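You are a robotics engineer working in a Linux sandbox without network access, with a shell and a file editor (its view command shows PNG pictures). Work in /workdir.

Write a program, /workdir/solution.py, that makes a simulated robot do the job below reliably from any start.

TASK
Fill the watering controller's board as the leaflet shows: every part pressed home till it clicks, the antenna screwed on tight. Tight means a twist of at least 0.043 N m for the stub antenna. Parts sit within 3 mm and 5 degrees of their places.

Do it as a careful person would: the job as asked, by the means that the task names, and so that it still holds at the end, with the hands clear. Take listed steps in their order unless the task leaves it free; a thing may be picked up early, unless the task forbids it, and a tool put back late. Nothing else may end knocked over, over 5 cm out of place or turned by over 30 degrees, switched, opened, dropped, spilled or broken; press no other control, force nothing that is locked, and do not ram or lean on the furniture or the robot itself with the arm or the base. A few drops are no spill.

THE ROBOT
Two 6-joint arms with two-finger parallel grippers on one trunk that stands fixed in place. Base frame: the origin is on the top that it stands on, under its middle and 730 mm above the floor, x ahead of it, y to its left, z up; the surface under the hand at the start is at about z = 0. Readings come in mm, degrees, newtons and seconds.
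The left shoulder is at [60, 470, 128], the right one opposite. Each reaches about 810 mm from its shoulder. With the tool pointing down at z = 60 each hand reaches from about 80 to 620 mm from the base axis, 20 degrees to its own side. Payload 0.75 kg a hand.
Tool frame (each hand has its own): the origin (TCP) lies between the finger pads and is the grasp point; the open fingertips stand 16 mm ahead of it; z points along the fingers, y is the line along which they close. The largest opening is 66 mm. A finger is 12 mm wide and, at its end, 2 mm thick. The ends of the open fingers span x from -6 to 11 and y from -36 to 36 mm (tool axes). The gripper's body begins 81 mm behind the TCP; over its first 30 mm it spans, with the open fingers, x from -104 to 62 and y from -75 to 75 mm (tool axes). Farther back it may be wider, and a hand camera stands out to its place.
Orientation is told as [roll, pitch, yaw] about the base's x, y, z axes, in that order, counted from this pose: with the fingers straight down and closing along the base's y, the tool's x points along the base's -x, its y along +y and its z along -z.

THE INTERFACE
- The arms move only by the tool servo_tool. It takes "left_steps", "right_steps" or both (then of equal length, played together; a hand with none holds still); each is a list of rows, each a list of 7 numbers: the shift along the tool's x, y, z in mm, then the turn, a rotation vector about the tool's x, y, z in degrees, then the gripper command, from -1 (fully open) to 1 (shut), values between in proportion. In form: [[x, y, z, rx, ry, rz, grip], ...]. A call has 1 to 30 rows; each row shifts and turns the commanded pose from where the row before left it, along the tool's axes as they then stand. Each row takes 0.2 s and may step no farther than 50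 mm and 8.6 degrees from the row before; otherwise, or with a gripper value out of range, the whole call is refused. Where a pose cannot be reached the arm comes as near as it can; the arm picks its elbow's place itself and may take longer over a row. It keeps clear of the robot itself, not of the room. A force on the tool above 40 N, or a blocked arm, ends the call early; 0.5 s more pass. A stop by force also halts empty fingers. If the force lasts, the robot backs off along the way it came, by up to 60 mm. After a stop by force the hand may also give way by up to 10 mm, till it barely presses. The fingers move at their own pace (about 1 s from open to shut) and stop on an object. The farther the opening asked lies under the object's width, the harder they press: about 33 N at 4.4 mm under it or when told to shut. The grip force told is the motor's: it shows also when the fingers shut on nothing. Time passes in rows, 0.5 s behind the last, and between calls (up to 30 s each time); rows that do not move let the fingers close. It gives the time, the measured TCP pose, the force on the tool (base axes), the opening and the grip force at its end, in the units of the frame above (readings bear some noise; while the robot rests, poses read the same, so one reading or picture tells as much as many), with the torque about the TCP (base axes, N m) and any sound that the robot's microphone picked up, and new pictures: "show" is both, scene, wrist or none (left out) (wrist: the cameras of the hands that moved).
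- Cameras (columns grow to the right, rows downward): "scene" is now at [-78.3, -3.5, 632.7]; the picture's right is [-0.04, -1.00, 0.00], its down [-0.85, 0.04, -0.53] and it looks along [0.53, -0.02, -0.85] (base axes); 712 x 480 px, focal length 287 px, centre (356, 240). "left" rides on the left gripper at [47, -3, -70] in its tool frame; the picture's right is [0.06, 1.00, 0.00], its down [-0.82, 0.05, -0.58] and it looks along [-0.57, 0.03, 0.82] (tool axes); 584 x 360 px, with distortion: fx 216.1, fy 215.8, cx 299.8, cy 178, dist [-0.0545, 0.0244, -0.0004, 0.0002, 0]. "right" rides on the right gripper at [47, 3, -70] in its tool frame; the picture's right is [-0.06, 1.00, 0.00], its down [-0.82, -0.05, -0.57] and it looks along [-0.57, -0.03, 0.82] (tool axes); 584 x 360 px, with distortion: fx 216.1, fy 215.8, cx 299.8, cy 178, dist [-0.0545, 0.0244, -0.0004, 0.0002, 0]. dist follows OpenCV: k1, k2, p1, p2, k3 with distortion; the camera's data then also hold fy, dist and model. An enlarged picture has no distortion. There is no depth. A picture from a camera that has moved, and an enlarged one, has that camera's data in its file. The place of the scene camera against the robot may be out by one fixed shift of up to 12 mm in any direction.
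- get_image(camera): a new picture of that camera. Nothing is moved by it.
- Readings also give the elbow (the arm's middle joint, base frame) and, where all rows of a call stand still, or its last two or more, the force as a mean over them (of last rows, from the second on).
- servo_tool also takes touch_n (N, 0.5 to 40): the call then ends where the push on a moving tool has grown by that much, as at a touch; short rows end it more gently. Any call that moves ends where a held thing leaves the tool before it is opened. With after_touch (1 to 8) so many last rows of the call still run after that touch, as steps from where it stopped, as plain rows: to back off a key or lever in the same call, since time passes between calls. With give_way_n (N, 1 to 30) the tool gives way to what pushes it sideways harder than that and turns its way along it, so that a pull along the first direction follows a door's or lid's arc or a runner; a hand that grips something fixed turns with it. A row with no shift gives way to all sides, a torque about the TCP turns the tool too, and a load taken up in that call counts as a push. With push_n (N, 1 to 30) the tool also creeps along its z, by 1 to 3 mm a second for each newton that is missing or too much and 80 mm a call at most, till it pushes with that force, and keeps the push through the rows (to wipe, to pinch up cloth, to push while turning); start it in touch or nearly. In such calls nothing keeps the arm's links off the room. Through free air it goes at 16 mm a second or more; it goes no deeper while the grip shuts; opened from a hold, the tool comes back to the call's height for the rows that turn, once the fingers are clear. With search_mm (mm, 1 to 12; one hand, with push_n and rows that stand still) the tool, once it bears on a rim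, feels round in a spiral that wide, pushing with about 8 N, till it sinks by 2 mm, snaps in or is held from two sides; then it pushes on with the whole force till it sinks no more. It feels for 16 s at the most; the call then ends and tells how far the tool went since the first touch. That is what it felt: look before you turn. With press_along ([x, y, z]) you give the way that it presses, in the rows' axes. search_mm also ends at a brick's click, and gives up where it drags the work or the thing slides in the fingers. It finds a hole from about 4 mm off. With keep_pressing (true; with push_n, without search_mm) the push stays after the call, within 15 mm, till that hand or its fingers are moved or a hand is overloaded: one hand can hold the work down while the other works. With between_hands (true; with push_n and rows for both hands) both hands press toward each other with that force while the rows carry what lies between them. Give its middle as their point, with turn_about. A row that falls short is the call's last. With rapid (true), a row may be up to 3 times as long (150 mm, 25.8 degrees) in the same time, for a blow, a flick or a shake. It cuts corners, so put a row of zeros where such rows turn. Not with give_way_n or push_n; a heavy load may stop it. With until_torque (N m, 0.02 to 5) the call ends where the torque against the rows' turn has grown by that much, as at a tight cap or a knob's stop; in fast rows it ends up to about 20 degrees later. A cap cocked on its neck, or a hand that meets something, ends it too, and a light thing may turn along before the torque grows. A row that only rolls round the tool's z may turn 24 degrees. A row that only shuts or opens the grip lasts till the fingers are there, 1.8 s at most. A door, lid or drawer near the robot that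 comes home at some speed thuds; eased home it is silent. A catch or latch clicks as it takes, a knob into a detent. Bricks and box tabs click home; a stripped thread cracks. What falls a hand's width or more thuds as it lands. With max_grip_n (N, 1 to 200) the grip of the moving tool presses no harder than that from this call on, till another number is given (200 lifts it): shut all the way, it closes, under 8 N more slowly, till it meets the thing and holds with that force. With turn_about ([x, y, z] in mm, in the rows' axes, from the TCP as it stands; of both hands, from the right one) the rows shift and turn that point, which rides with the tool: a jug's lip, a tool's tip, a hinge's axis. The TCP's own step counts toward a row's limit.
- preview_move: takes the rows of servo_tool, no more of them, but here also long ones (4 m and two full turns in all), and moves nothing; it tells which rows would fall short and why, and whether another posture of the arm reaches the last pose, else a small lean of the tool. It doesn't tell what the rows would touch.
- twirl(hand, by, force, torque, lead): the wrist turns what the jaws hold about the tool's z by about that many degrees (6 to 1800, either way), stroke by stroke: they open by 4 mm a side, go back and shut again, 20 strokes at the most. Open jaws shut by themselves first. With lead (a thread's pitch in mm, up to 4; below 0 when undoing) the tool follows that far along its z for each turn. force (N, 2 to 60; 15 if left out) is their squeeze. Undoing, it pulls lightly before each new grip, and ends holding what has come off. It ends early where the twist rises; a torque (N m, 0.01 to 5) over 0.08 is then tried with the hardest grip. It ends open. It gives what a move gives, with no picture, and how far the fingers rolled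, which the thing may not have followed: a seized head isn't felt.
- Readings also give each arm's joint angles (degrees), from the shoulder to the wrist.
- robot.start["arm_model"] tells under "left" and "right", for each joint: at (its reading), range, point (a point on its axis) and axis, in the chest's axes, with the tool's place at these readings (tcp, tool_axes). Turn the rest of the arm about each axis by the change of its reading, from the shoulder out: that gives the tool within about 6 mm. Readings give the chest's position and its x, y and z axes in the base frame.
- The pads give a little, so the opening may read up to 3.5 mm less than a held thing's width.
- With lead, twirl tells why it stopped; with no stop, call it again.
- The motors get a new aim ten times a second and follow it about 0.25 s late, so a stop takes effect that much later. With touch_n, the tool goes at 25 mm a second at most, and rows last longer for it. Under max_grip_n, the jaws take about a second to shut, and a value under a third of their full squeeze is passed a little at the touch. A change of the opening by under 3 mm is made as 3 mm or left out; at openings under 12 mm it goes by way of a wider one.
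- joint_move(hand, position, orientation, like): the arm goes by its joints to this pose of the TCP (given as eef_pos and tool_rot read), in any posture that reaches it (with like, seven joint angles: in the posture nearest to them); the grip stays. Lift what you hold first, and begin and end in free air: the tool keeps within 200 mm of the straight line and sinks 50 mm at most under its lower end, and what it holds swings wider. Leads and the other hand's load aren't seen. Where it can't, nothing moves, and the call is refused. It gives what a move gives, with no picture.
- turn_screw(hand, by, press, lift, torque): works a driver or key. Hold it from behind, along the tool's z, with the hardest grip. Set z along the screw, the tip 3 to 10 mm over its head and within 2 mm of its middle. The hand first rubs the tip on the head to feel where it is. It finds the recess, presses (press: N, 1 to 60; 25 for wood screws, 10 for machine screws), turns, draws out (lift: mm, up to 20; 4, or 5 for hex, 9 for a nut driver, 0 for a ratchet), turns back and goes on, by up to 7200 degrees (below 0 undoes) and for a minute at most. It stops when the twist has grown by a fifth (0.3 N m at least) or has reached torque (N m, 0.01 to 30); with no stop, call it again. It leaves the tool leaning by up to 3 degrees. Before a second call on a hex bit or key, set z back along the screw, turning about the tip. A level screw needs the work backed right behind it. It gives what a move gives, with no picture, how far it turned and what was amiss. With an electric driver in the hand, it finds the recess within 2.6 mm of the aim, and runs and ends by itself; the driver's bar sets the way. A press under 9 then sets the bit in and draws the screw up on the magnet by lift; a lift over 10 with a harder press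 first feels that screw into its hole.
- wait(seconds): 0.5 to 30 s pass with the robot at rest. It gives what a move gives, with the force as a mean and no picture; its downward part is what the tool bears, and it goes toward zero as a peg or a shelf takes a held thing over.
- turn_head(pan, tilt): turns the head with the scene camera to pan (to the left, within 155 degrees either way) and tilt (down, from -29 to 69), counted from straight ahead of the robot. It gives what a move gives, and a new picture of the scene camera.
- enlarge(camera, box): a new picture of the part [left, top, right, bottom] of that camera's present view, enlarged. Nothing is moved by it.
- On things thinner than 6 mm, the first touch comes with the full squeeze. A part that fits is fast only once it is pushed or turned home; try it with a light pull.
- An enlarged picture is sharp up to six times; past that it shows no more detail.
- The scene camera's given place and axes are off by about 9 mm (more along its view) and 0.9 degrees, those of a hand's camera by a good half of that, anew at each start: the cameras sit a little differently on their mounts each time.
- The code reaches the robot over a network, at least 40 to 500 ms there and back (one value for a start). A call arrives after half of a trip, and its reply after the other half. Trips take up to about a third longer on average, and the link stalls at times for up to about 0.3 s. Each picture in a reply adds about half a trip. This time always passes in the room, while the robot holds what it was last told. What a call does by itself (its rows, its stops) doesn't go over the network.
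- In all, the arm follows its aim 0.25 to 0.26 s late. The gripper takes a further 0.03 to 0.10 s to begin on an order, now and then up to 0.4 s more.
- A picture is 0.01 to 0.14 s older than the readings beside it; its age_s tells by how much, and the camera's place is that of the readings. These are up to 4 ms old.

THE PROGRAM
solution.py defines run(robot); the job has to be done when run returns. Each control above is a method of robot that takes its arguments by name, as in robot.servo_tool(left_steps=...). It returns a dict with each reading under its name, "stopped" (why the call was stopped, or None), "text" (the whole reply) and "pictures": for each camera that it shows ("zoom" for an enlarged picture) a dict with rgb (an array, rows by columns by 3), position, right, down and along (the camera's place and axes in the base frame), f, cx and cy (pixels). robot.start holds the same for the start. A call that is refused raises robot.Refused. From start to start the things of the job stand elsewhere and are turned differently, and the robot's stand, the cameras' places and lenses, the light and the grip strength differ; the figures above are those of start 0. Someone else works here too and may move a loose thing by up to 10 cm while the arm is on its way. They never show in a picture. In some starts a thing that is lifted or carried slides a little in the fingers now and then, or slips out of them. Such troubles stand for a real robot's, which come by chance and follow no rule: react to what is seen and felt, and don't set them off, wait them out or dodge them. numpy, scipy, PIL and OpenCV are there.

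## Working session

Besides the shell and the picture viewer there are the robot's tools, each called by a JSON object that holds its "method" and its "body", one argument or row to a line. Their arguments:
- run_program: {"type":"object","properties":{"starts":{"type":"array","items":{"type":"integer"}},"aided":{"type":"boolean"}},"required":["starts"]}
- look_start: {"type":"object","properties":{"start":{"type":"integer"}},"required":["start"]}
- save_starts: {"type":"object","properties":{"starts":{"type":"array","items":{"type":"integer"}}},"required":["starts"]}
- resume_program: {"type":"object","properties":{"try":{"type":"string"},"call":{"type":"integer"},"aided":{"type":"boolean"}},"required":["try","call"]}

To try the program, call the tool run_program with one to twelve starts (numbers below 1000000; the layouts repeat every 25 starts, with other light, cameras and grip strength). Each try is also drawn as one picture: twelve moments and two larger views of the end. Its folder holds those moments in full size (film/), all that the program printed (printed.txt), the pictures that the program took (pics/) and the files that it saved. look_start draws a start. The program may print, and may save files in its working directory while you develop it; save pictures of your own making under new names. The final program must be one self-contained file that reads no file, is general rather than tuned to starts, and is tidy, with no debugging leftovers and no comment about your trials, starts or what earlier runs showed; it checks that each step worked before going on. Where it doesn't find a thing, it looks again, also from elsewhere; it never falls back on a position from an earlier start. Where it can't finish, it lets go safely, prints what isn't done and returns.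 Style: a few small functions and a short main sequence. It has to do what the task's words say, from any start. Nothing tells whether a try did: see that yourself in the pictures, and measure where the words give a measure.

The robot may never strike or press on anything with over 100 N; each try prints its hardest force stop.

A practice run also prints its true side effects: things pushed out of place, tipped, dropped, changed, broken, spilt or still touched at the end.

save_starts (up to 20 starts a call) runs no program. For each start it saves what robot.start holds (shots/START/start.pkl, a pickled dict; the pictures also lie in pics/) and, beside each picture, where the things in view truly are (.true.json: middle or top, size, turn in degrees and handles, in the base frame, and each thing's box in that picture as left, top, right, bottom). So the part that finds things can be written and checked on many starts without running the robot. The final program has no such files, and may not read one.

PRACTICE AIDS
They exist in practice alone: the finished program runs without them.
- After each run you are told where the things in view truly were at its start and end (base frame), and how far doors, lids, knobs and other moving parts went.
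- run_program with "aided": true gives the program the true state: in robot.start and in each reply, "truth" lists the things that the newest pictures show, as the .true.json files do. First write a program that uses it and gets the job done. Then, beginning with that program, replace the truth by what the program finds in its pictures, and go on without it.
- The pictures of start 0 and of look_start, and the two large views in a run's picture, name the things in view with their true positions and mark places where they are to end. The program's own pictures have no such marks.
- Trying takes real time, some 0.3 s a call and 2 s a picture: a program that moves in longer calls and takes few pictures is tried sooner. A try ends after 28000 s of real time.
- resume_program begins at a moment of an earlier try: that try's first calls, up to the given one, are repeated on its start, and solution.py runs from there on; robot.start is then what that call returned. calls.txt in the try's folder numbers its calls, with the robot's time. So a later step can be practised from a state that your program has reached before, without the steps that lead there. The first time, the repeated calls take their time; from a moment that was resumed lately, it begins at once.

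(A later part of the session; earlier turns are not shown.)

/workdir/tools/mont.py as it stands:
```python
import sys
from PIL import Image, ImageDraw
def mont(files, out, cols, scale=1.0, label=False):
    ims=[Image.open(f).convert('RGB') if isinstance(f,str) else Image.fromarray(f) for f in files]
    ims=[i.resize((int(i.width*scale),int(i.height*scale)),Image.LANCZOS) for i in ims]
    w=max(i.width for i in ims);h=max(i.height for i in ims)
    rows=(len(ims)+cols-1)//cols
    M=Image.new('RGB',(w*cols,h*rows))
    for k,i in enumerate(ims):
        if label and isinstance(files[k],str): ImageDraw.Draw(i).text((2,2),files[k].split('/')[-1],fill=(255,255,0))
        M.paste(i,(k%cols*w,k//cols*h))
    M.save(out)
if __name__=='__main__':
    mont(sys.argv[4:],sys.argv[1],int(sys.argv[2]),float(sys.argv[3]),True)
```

View /workdir/tmp/mis_178.png

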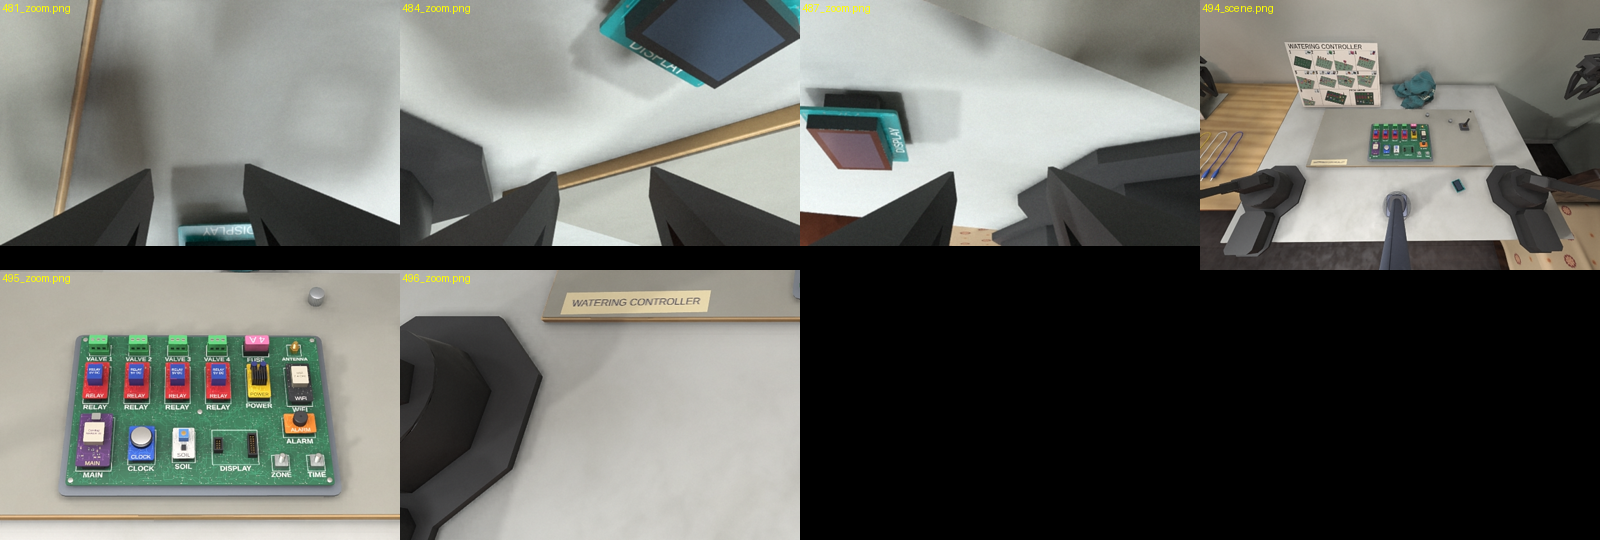

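View /workdir/tmp/mis_184.png

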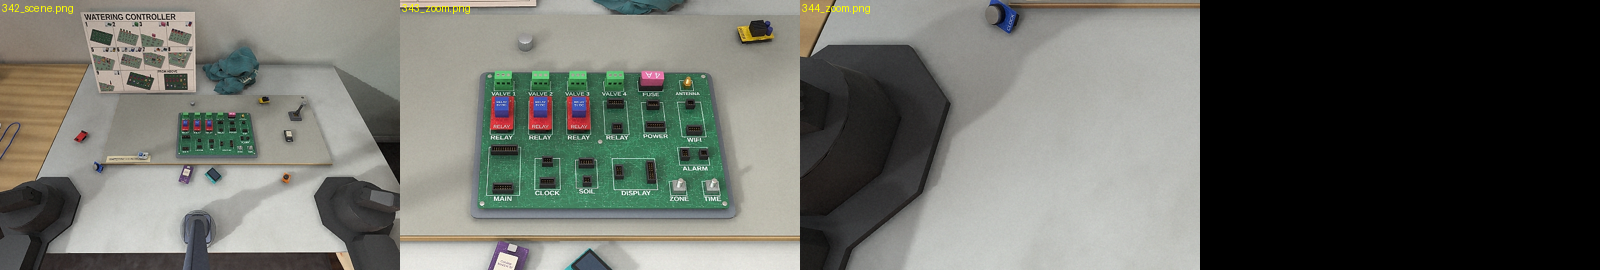

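View /workdir/tmp/mis_185.png

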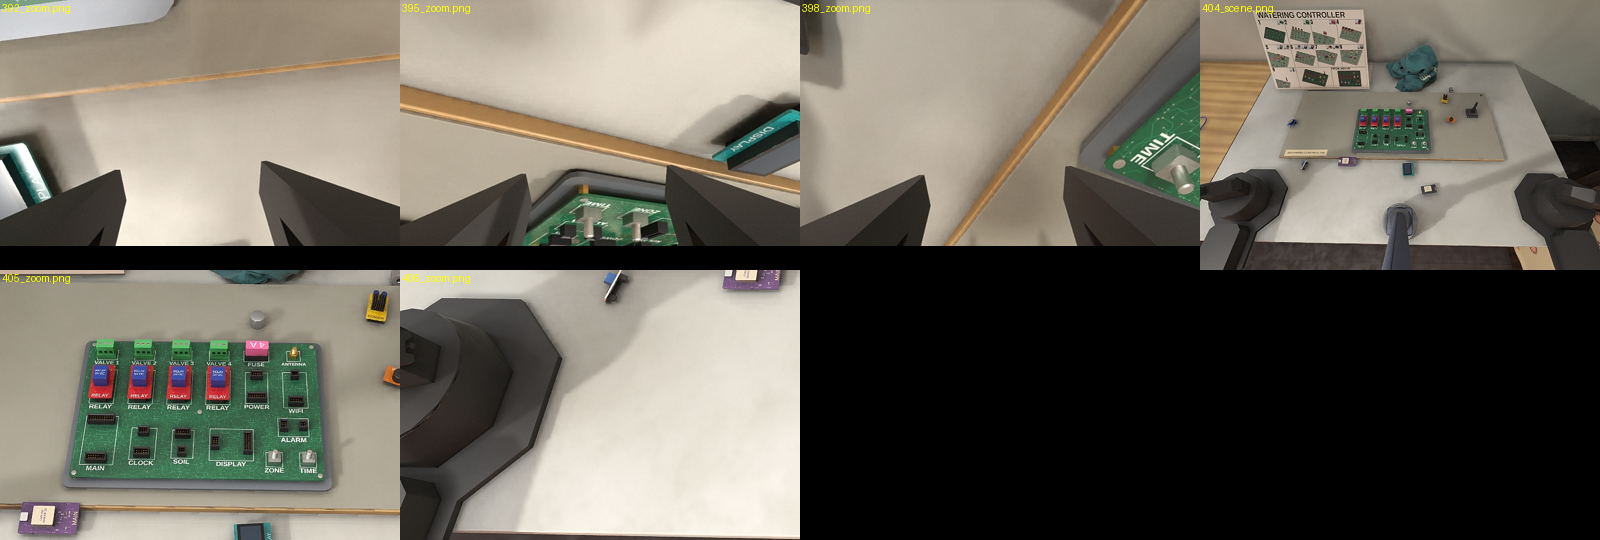

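```bash
cd /workdir && python - <<'E'
import glob,sys
sys.path.insert(0,'tools')
from mont import mont
from PIL import Image, ImageDraw
import numpy as np
def show(s,pick,out,cols=4):
    ims=[]
    for f in sorted(glob.glob(f'runs/033_start{s}/pics/*.png')):
        n=int(f.split('/')[-1].split('_')[0])
        if pick(n,f):
            i=Image.open(f).convert('RGB'); i.thumbnail((400,300)); ImageDraw.Draw(i).text((2,2),f'{s} '+f.split('/')[-1],fill=(255,255,0)); ims.append(np.array(i))
    mont(ims,out,cols)
show(184,lambda n,f: 290<=n<=342,'tmp/mis_184b.png')
show(178,lambda n,f: 450<=n<=487,'tmp/mis_178b.png')
show(185,lambda n,f: 365<=n<=398,'tmp/mis_185b.png')
mont(['runs/033_start178/pics/052_scene.png','runs/033_start178/pics/494_scene.png','runs/033_start184/pics/051_scene.png','runs/033_start184/pics/342_scene.png','runs/033_start185/pics/054_scene.png','runs/033_start185/pics/404_scene.png'],'tmp/mis_sc.png',2,1.0,True)
E
sed -n 305,343p runs/033_start184/calls.txt | tr '\n' ';'
```

```text
305 548.9 s get_image;306 549.1 s enlarge;307 550.3 s enlarge;308 550.4 s enlarge;309 550.5 s enlarge;310 550.6 s enlarge;311 550.9 s enlarge;312 551.1 s enlarge;313 551.2 s enlarge;314 551.3 s enlarge;315 551.5 s enlarge;316 587.0 s servo_tool;317 587.1 s enlarge;318 589.9 s servo_tool;319 591.0 s servo_tool;320 592.5 s servo_tool;321 594.0 s servo_tool;322 595.4 s servo_tool;323 595.4 s enlarge;324 601.2 s servo_tool;325 601.2 s enlarge;326 602.7 s servo_tool;327 603.9 s servo_tool;328 605.1 s servo_tool;329 606.1 s servo_tool;330 607.1 s servo_tool;331 608.4 s servo_tool;332 613.5 s servo_tool;333 613.6 s enlarge;334 616.3 s servo_tool;335 617.5 s servo_tool;336 618.9 s servo_tool;337 620.0 s servo_tool;338 621.4 s servo_tool;339 621.5 s enlarge;340 628.2 s servo_tool;341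 629.9 s servo_tool;342 630.0 s enlarge;343 631.4 s servo_tool;
```

View /workdir/tmp/mis_sc.png

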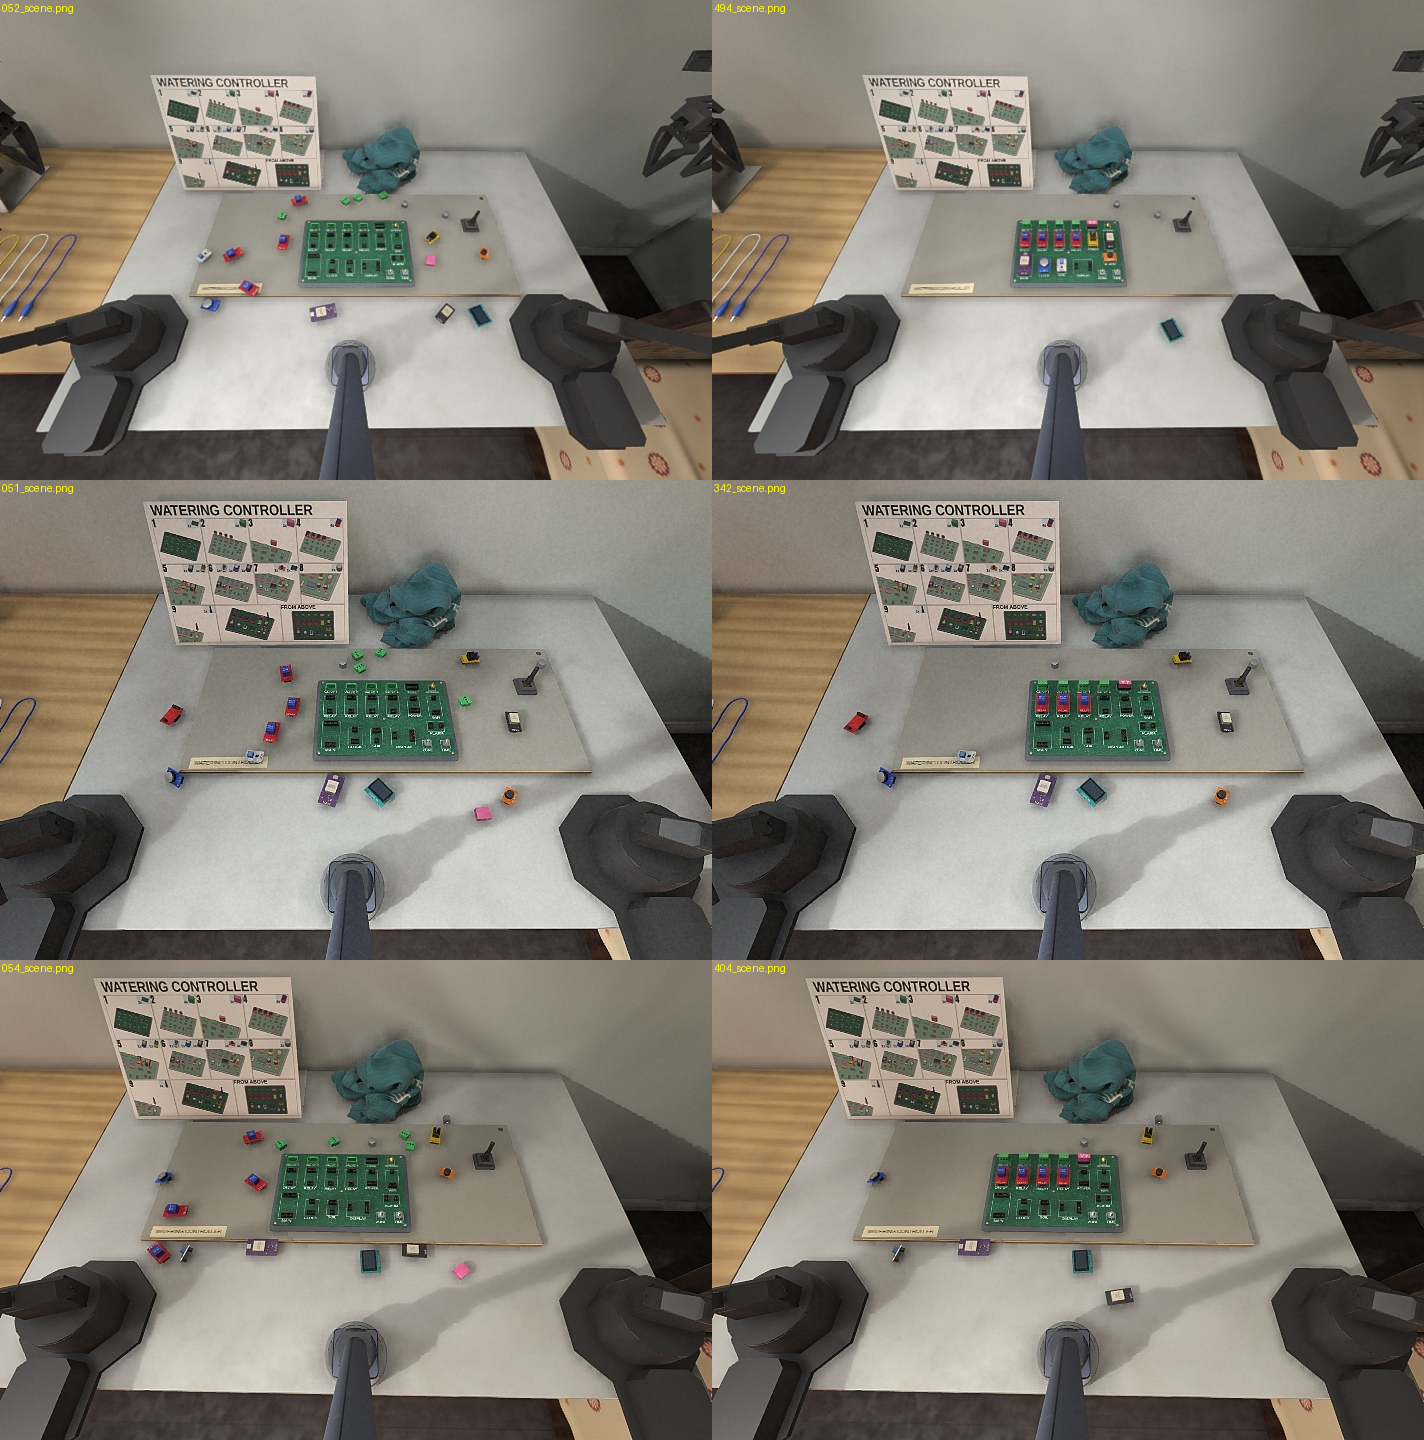

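View /workdir/tmp/mis_184b.png

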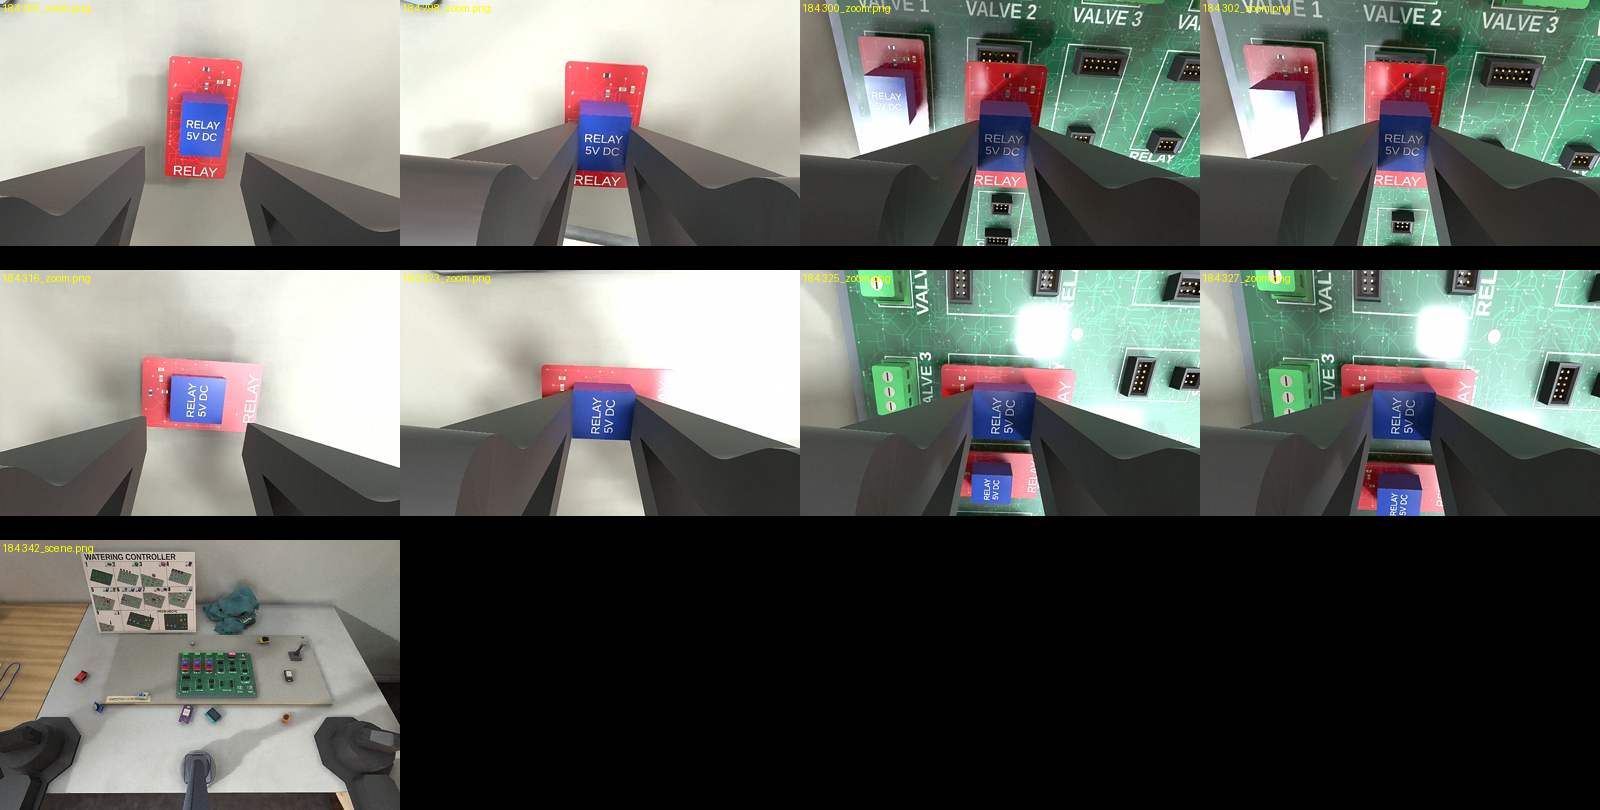

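View /workdir/tmp/mis_178b.png

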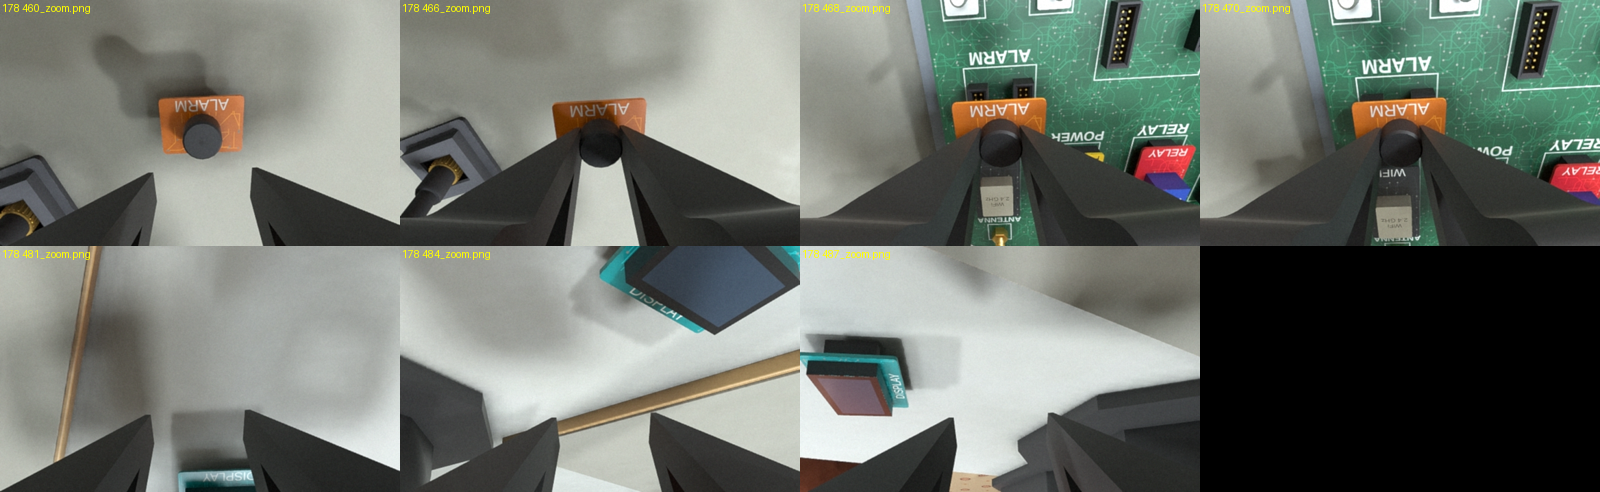

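View /workdir/tmp/mis_185b.png

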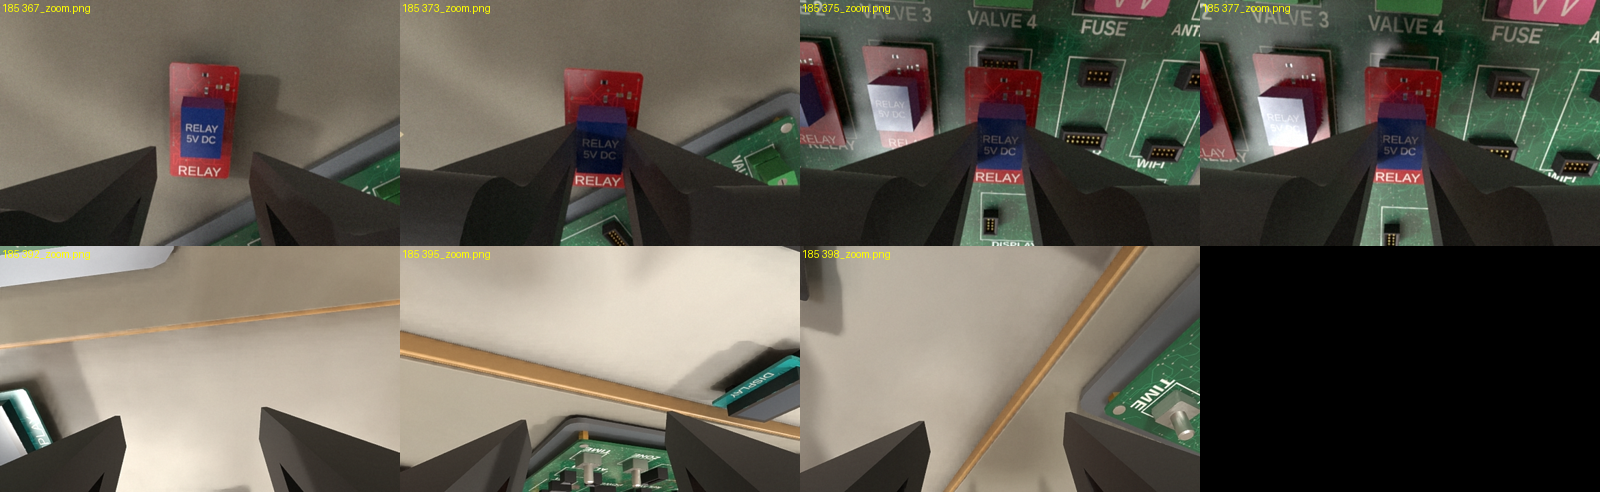

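View /workdir/tmp/brd_175.png

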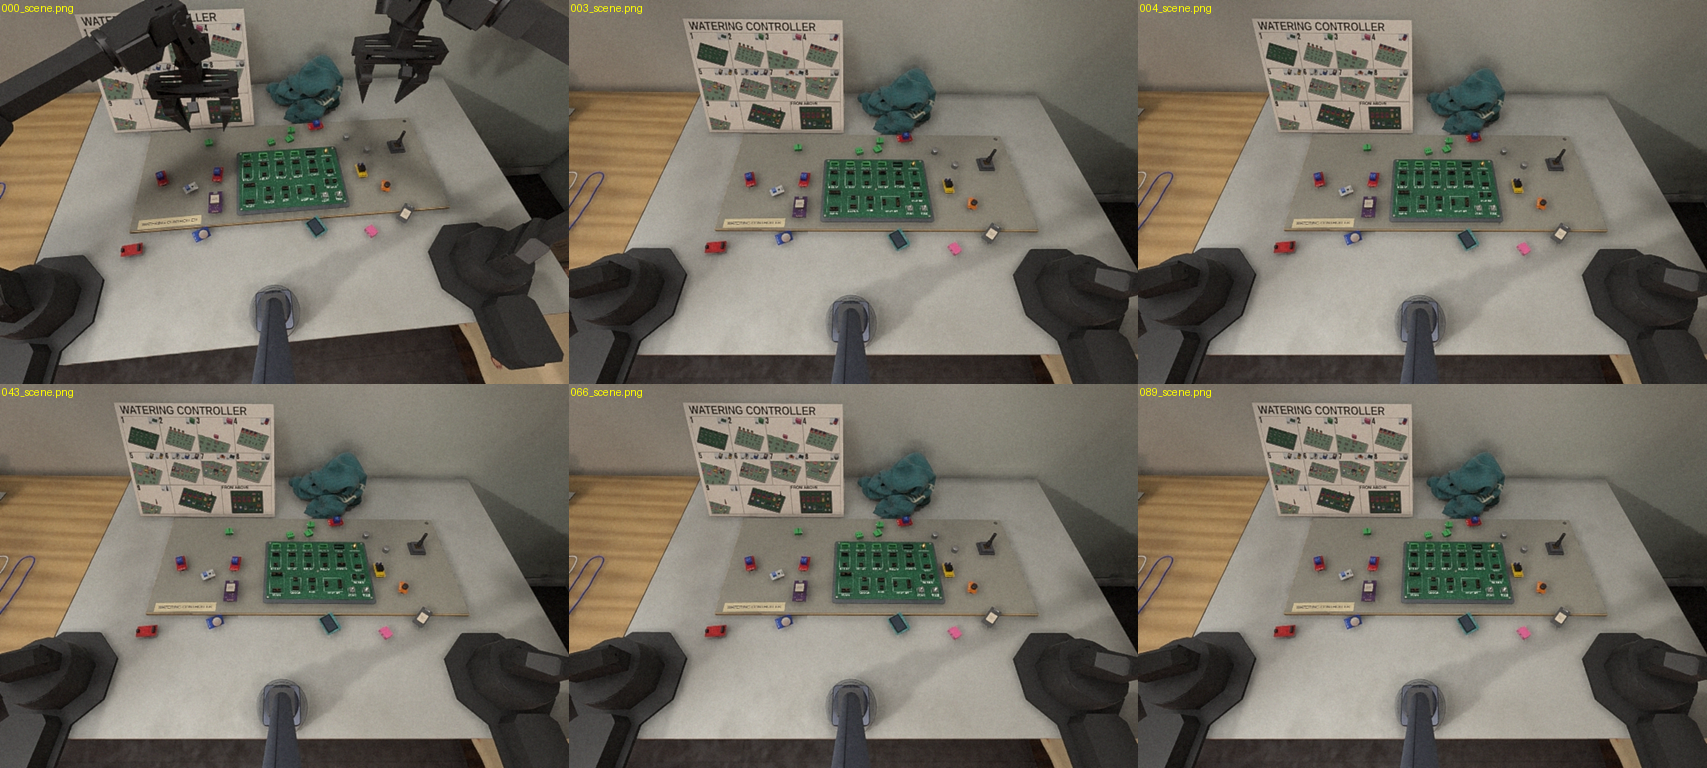

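View /workdir/tmp/brd_182.png

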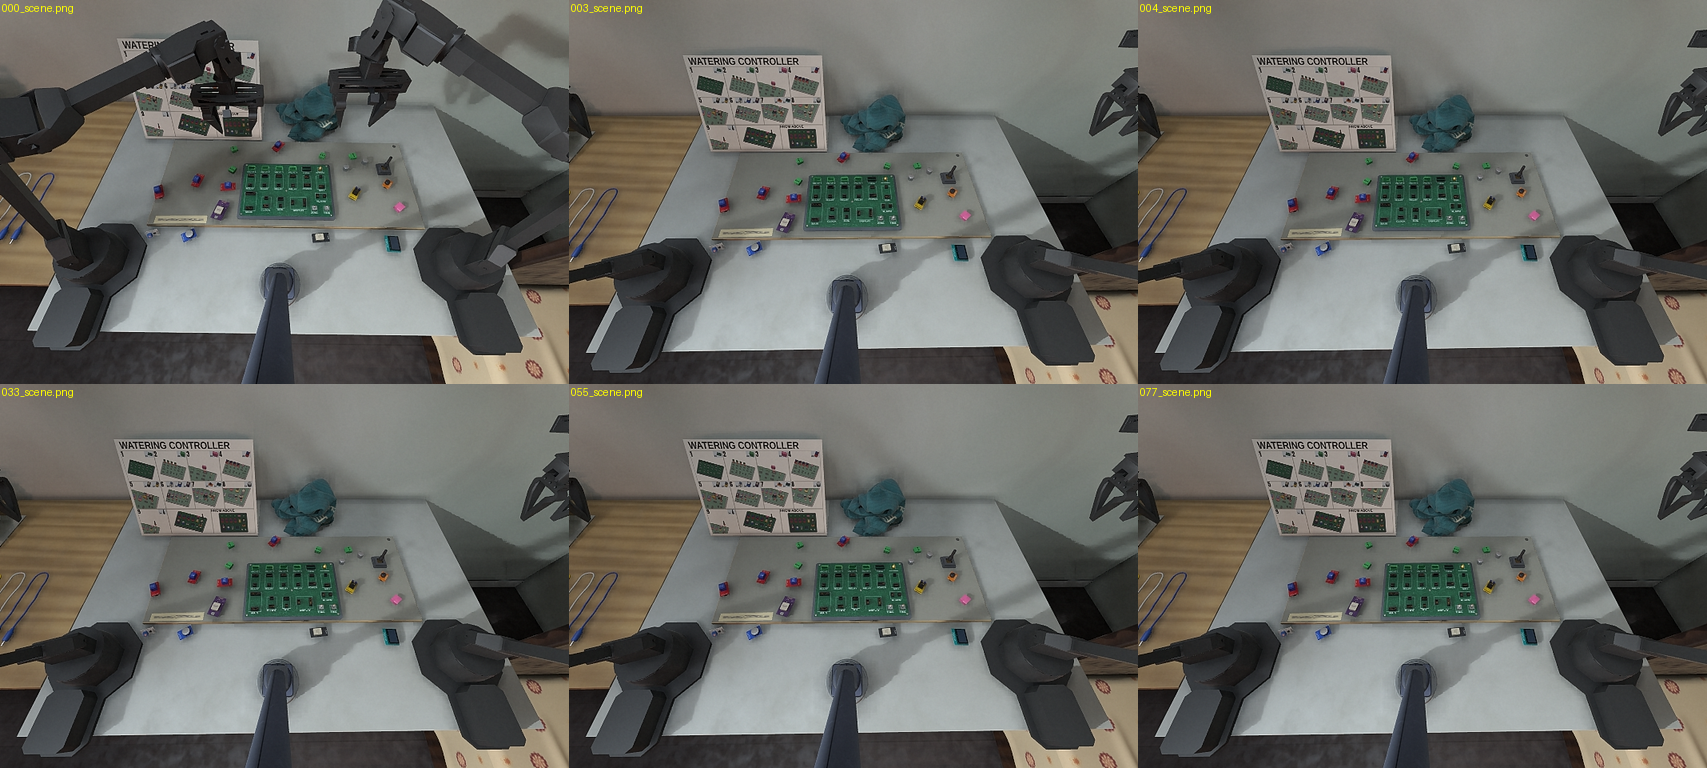

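```bash
cd /workdir && cmp solution.py runs/033_start186/solution.py && echo "identical to tested" && python -c "import ast;ast.parse(open('solution.py').read());print('parses')" && grep -nE "open\(|truth|pickle|imwrite|\.save\(|np\.load" solution.py; grep -n "print(" solution.py; grep -niE "torque|tight" solution.py | head -20
```

```text
identical to tested
parses
1956:        print(f'Stopped, as {trouble}. Not fitted: {", ".join(name for name, _ in jobs)}.')
1763:TIGHT = 0.043  # N m
1863:            arm.follow([q + yielding(q, arm.side, arm.held[:3, 3], down) for q in ring[1:]], until_torque=1.6 * TIGHT)
1865:            twisted = 'torque grew' in str(trouble) and closed_on(arm, sleeve)
1882:    raise Failure('the antenna does not come tight')
```

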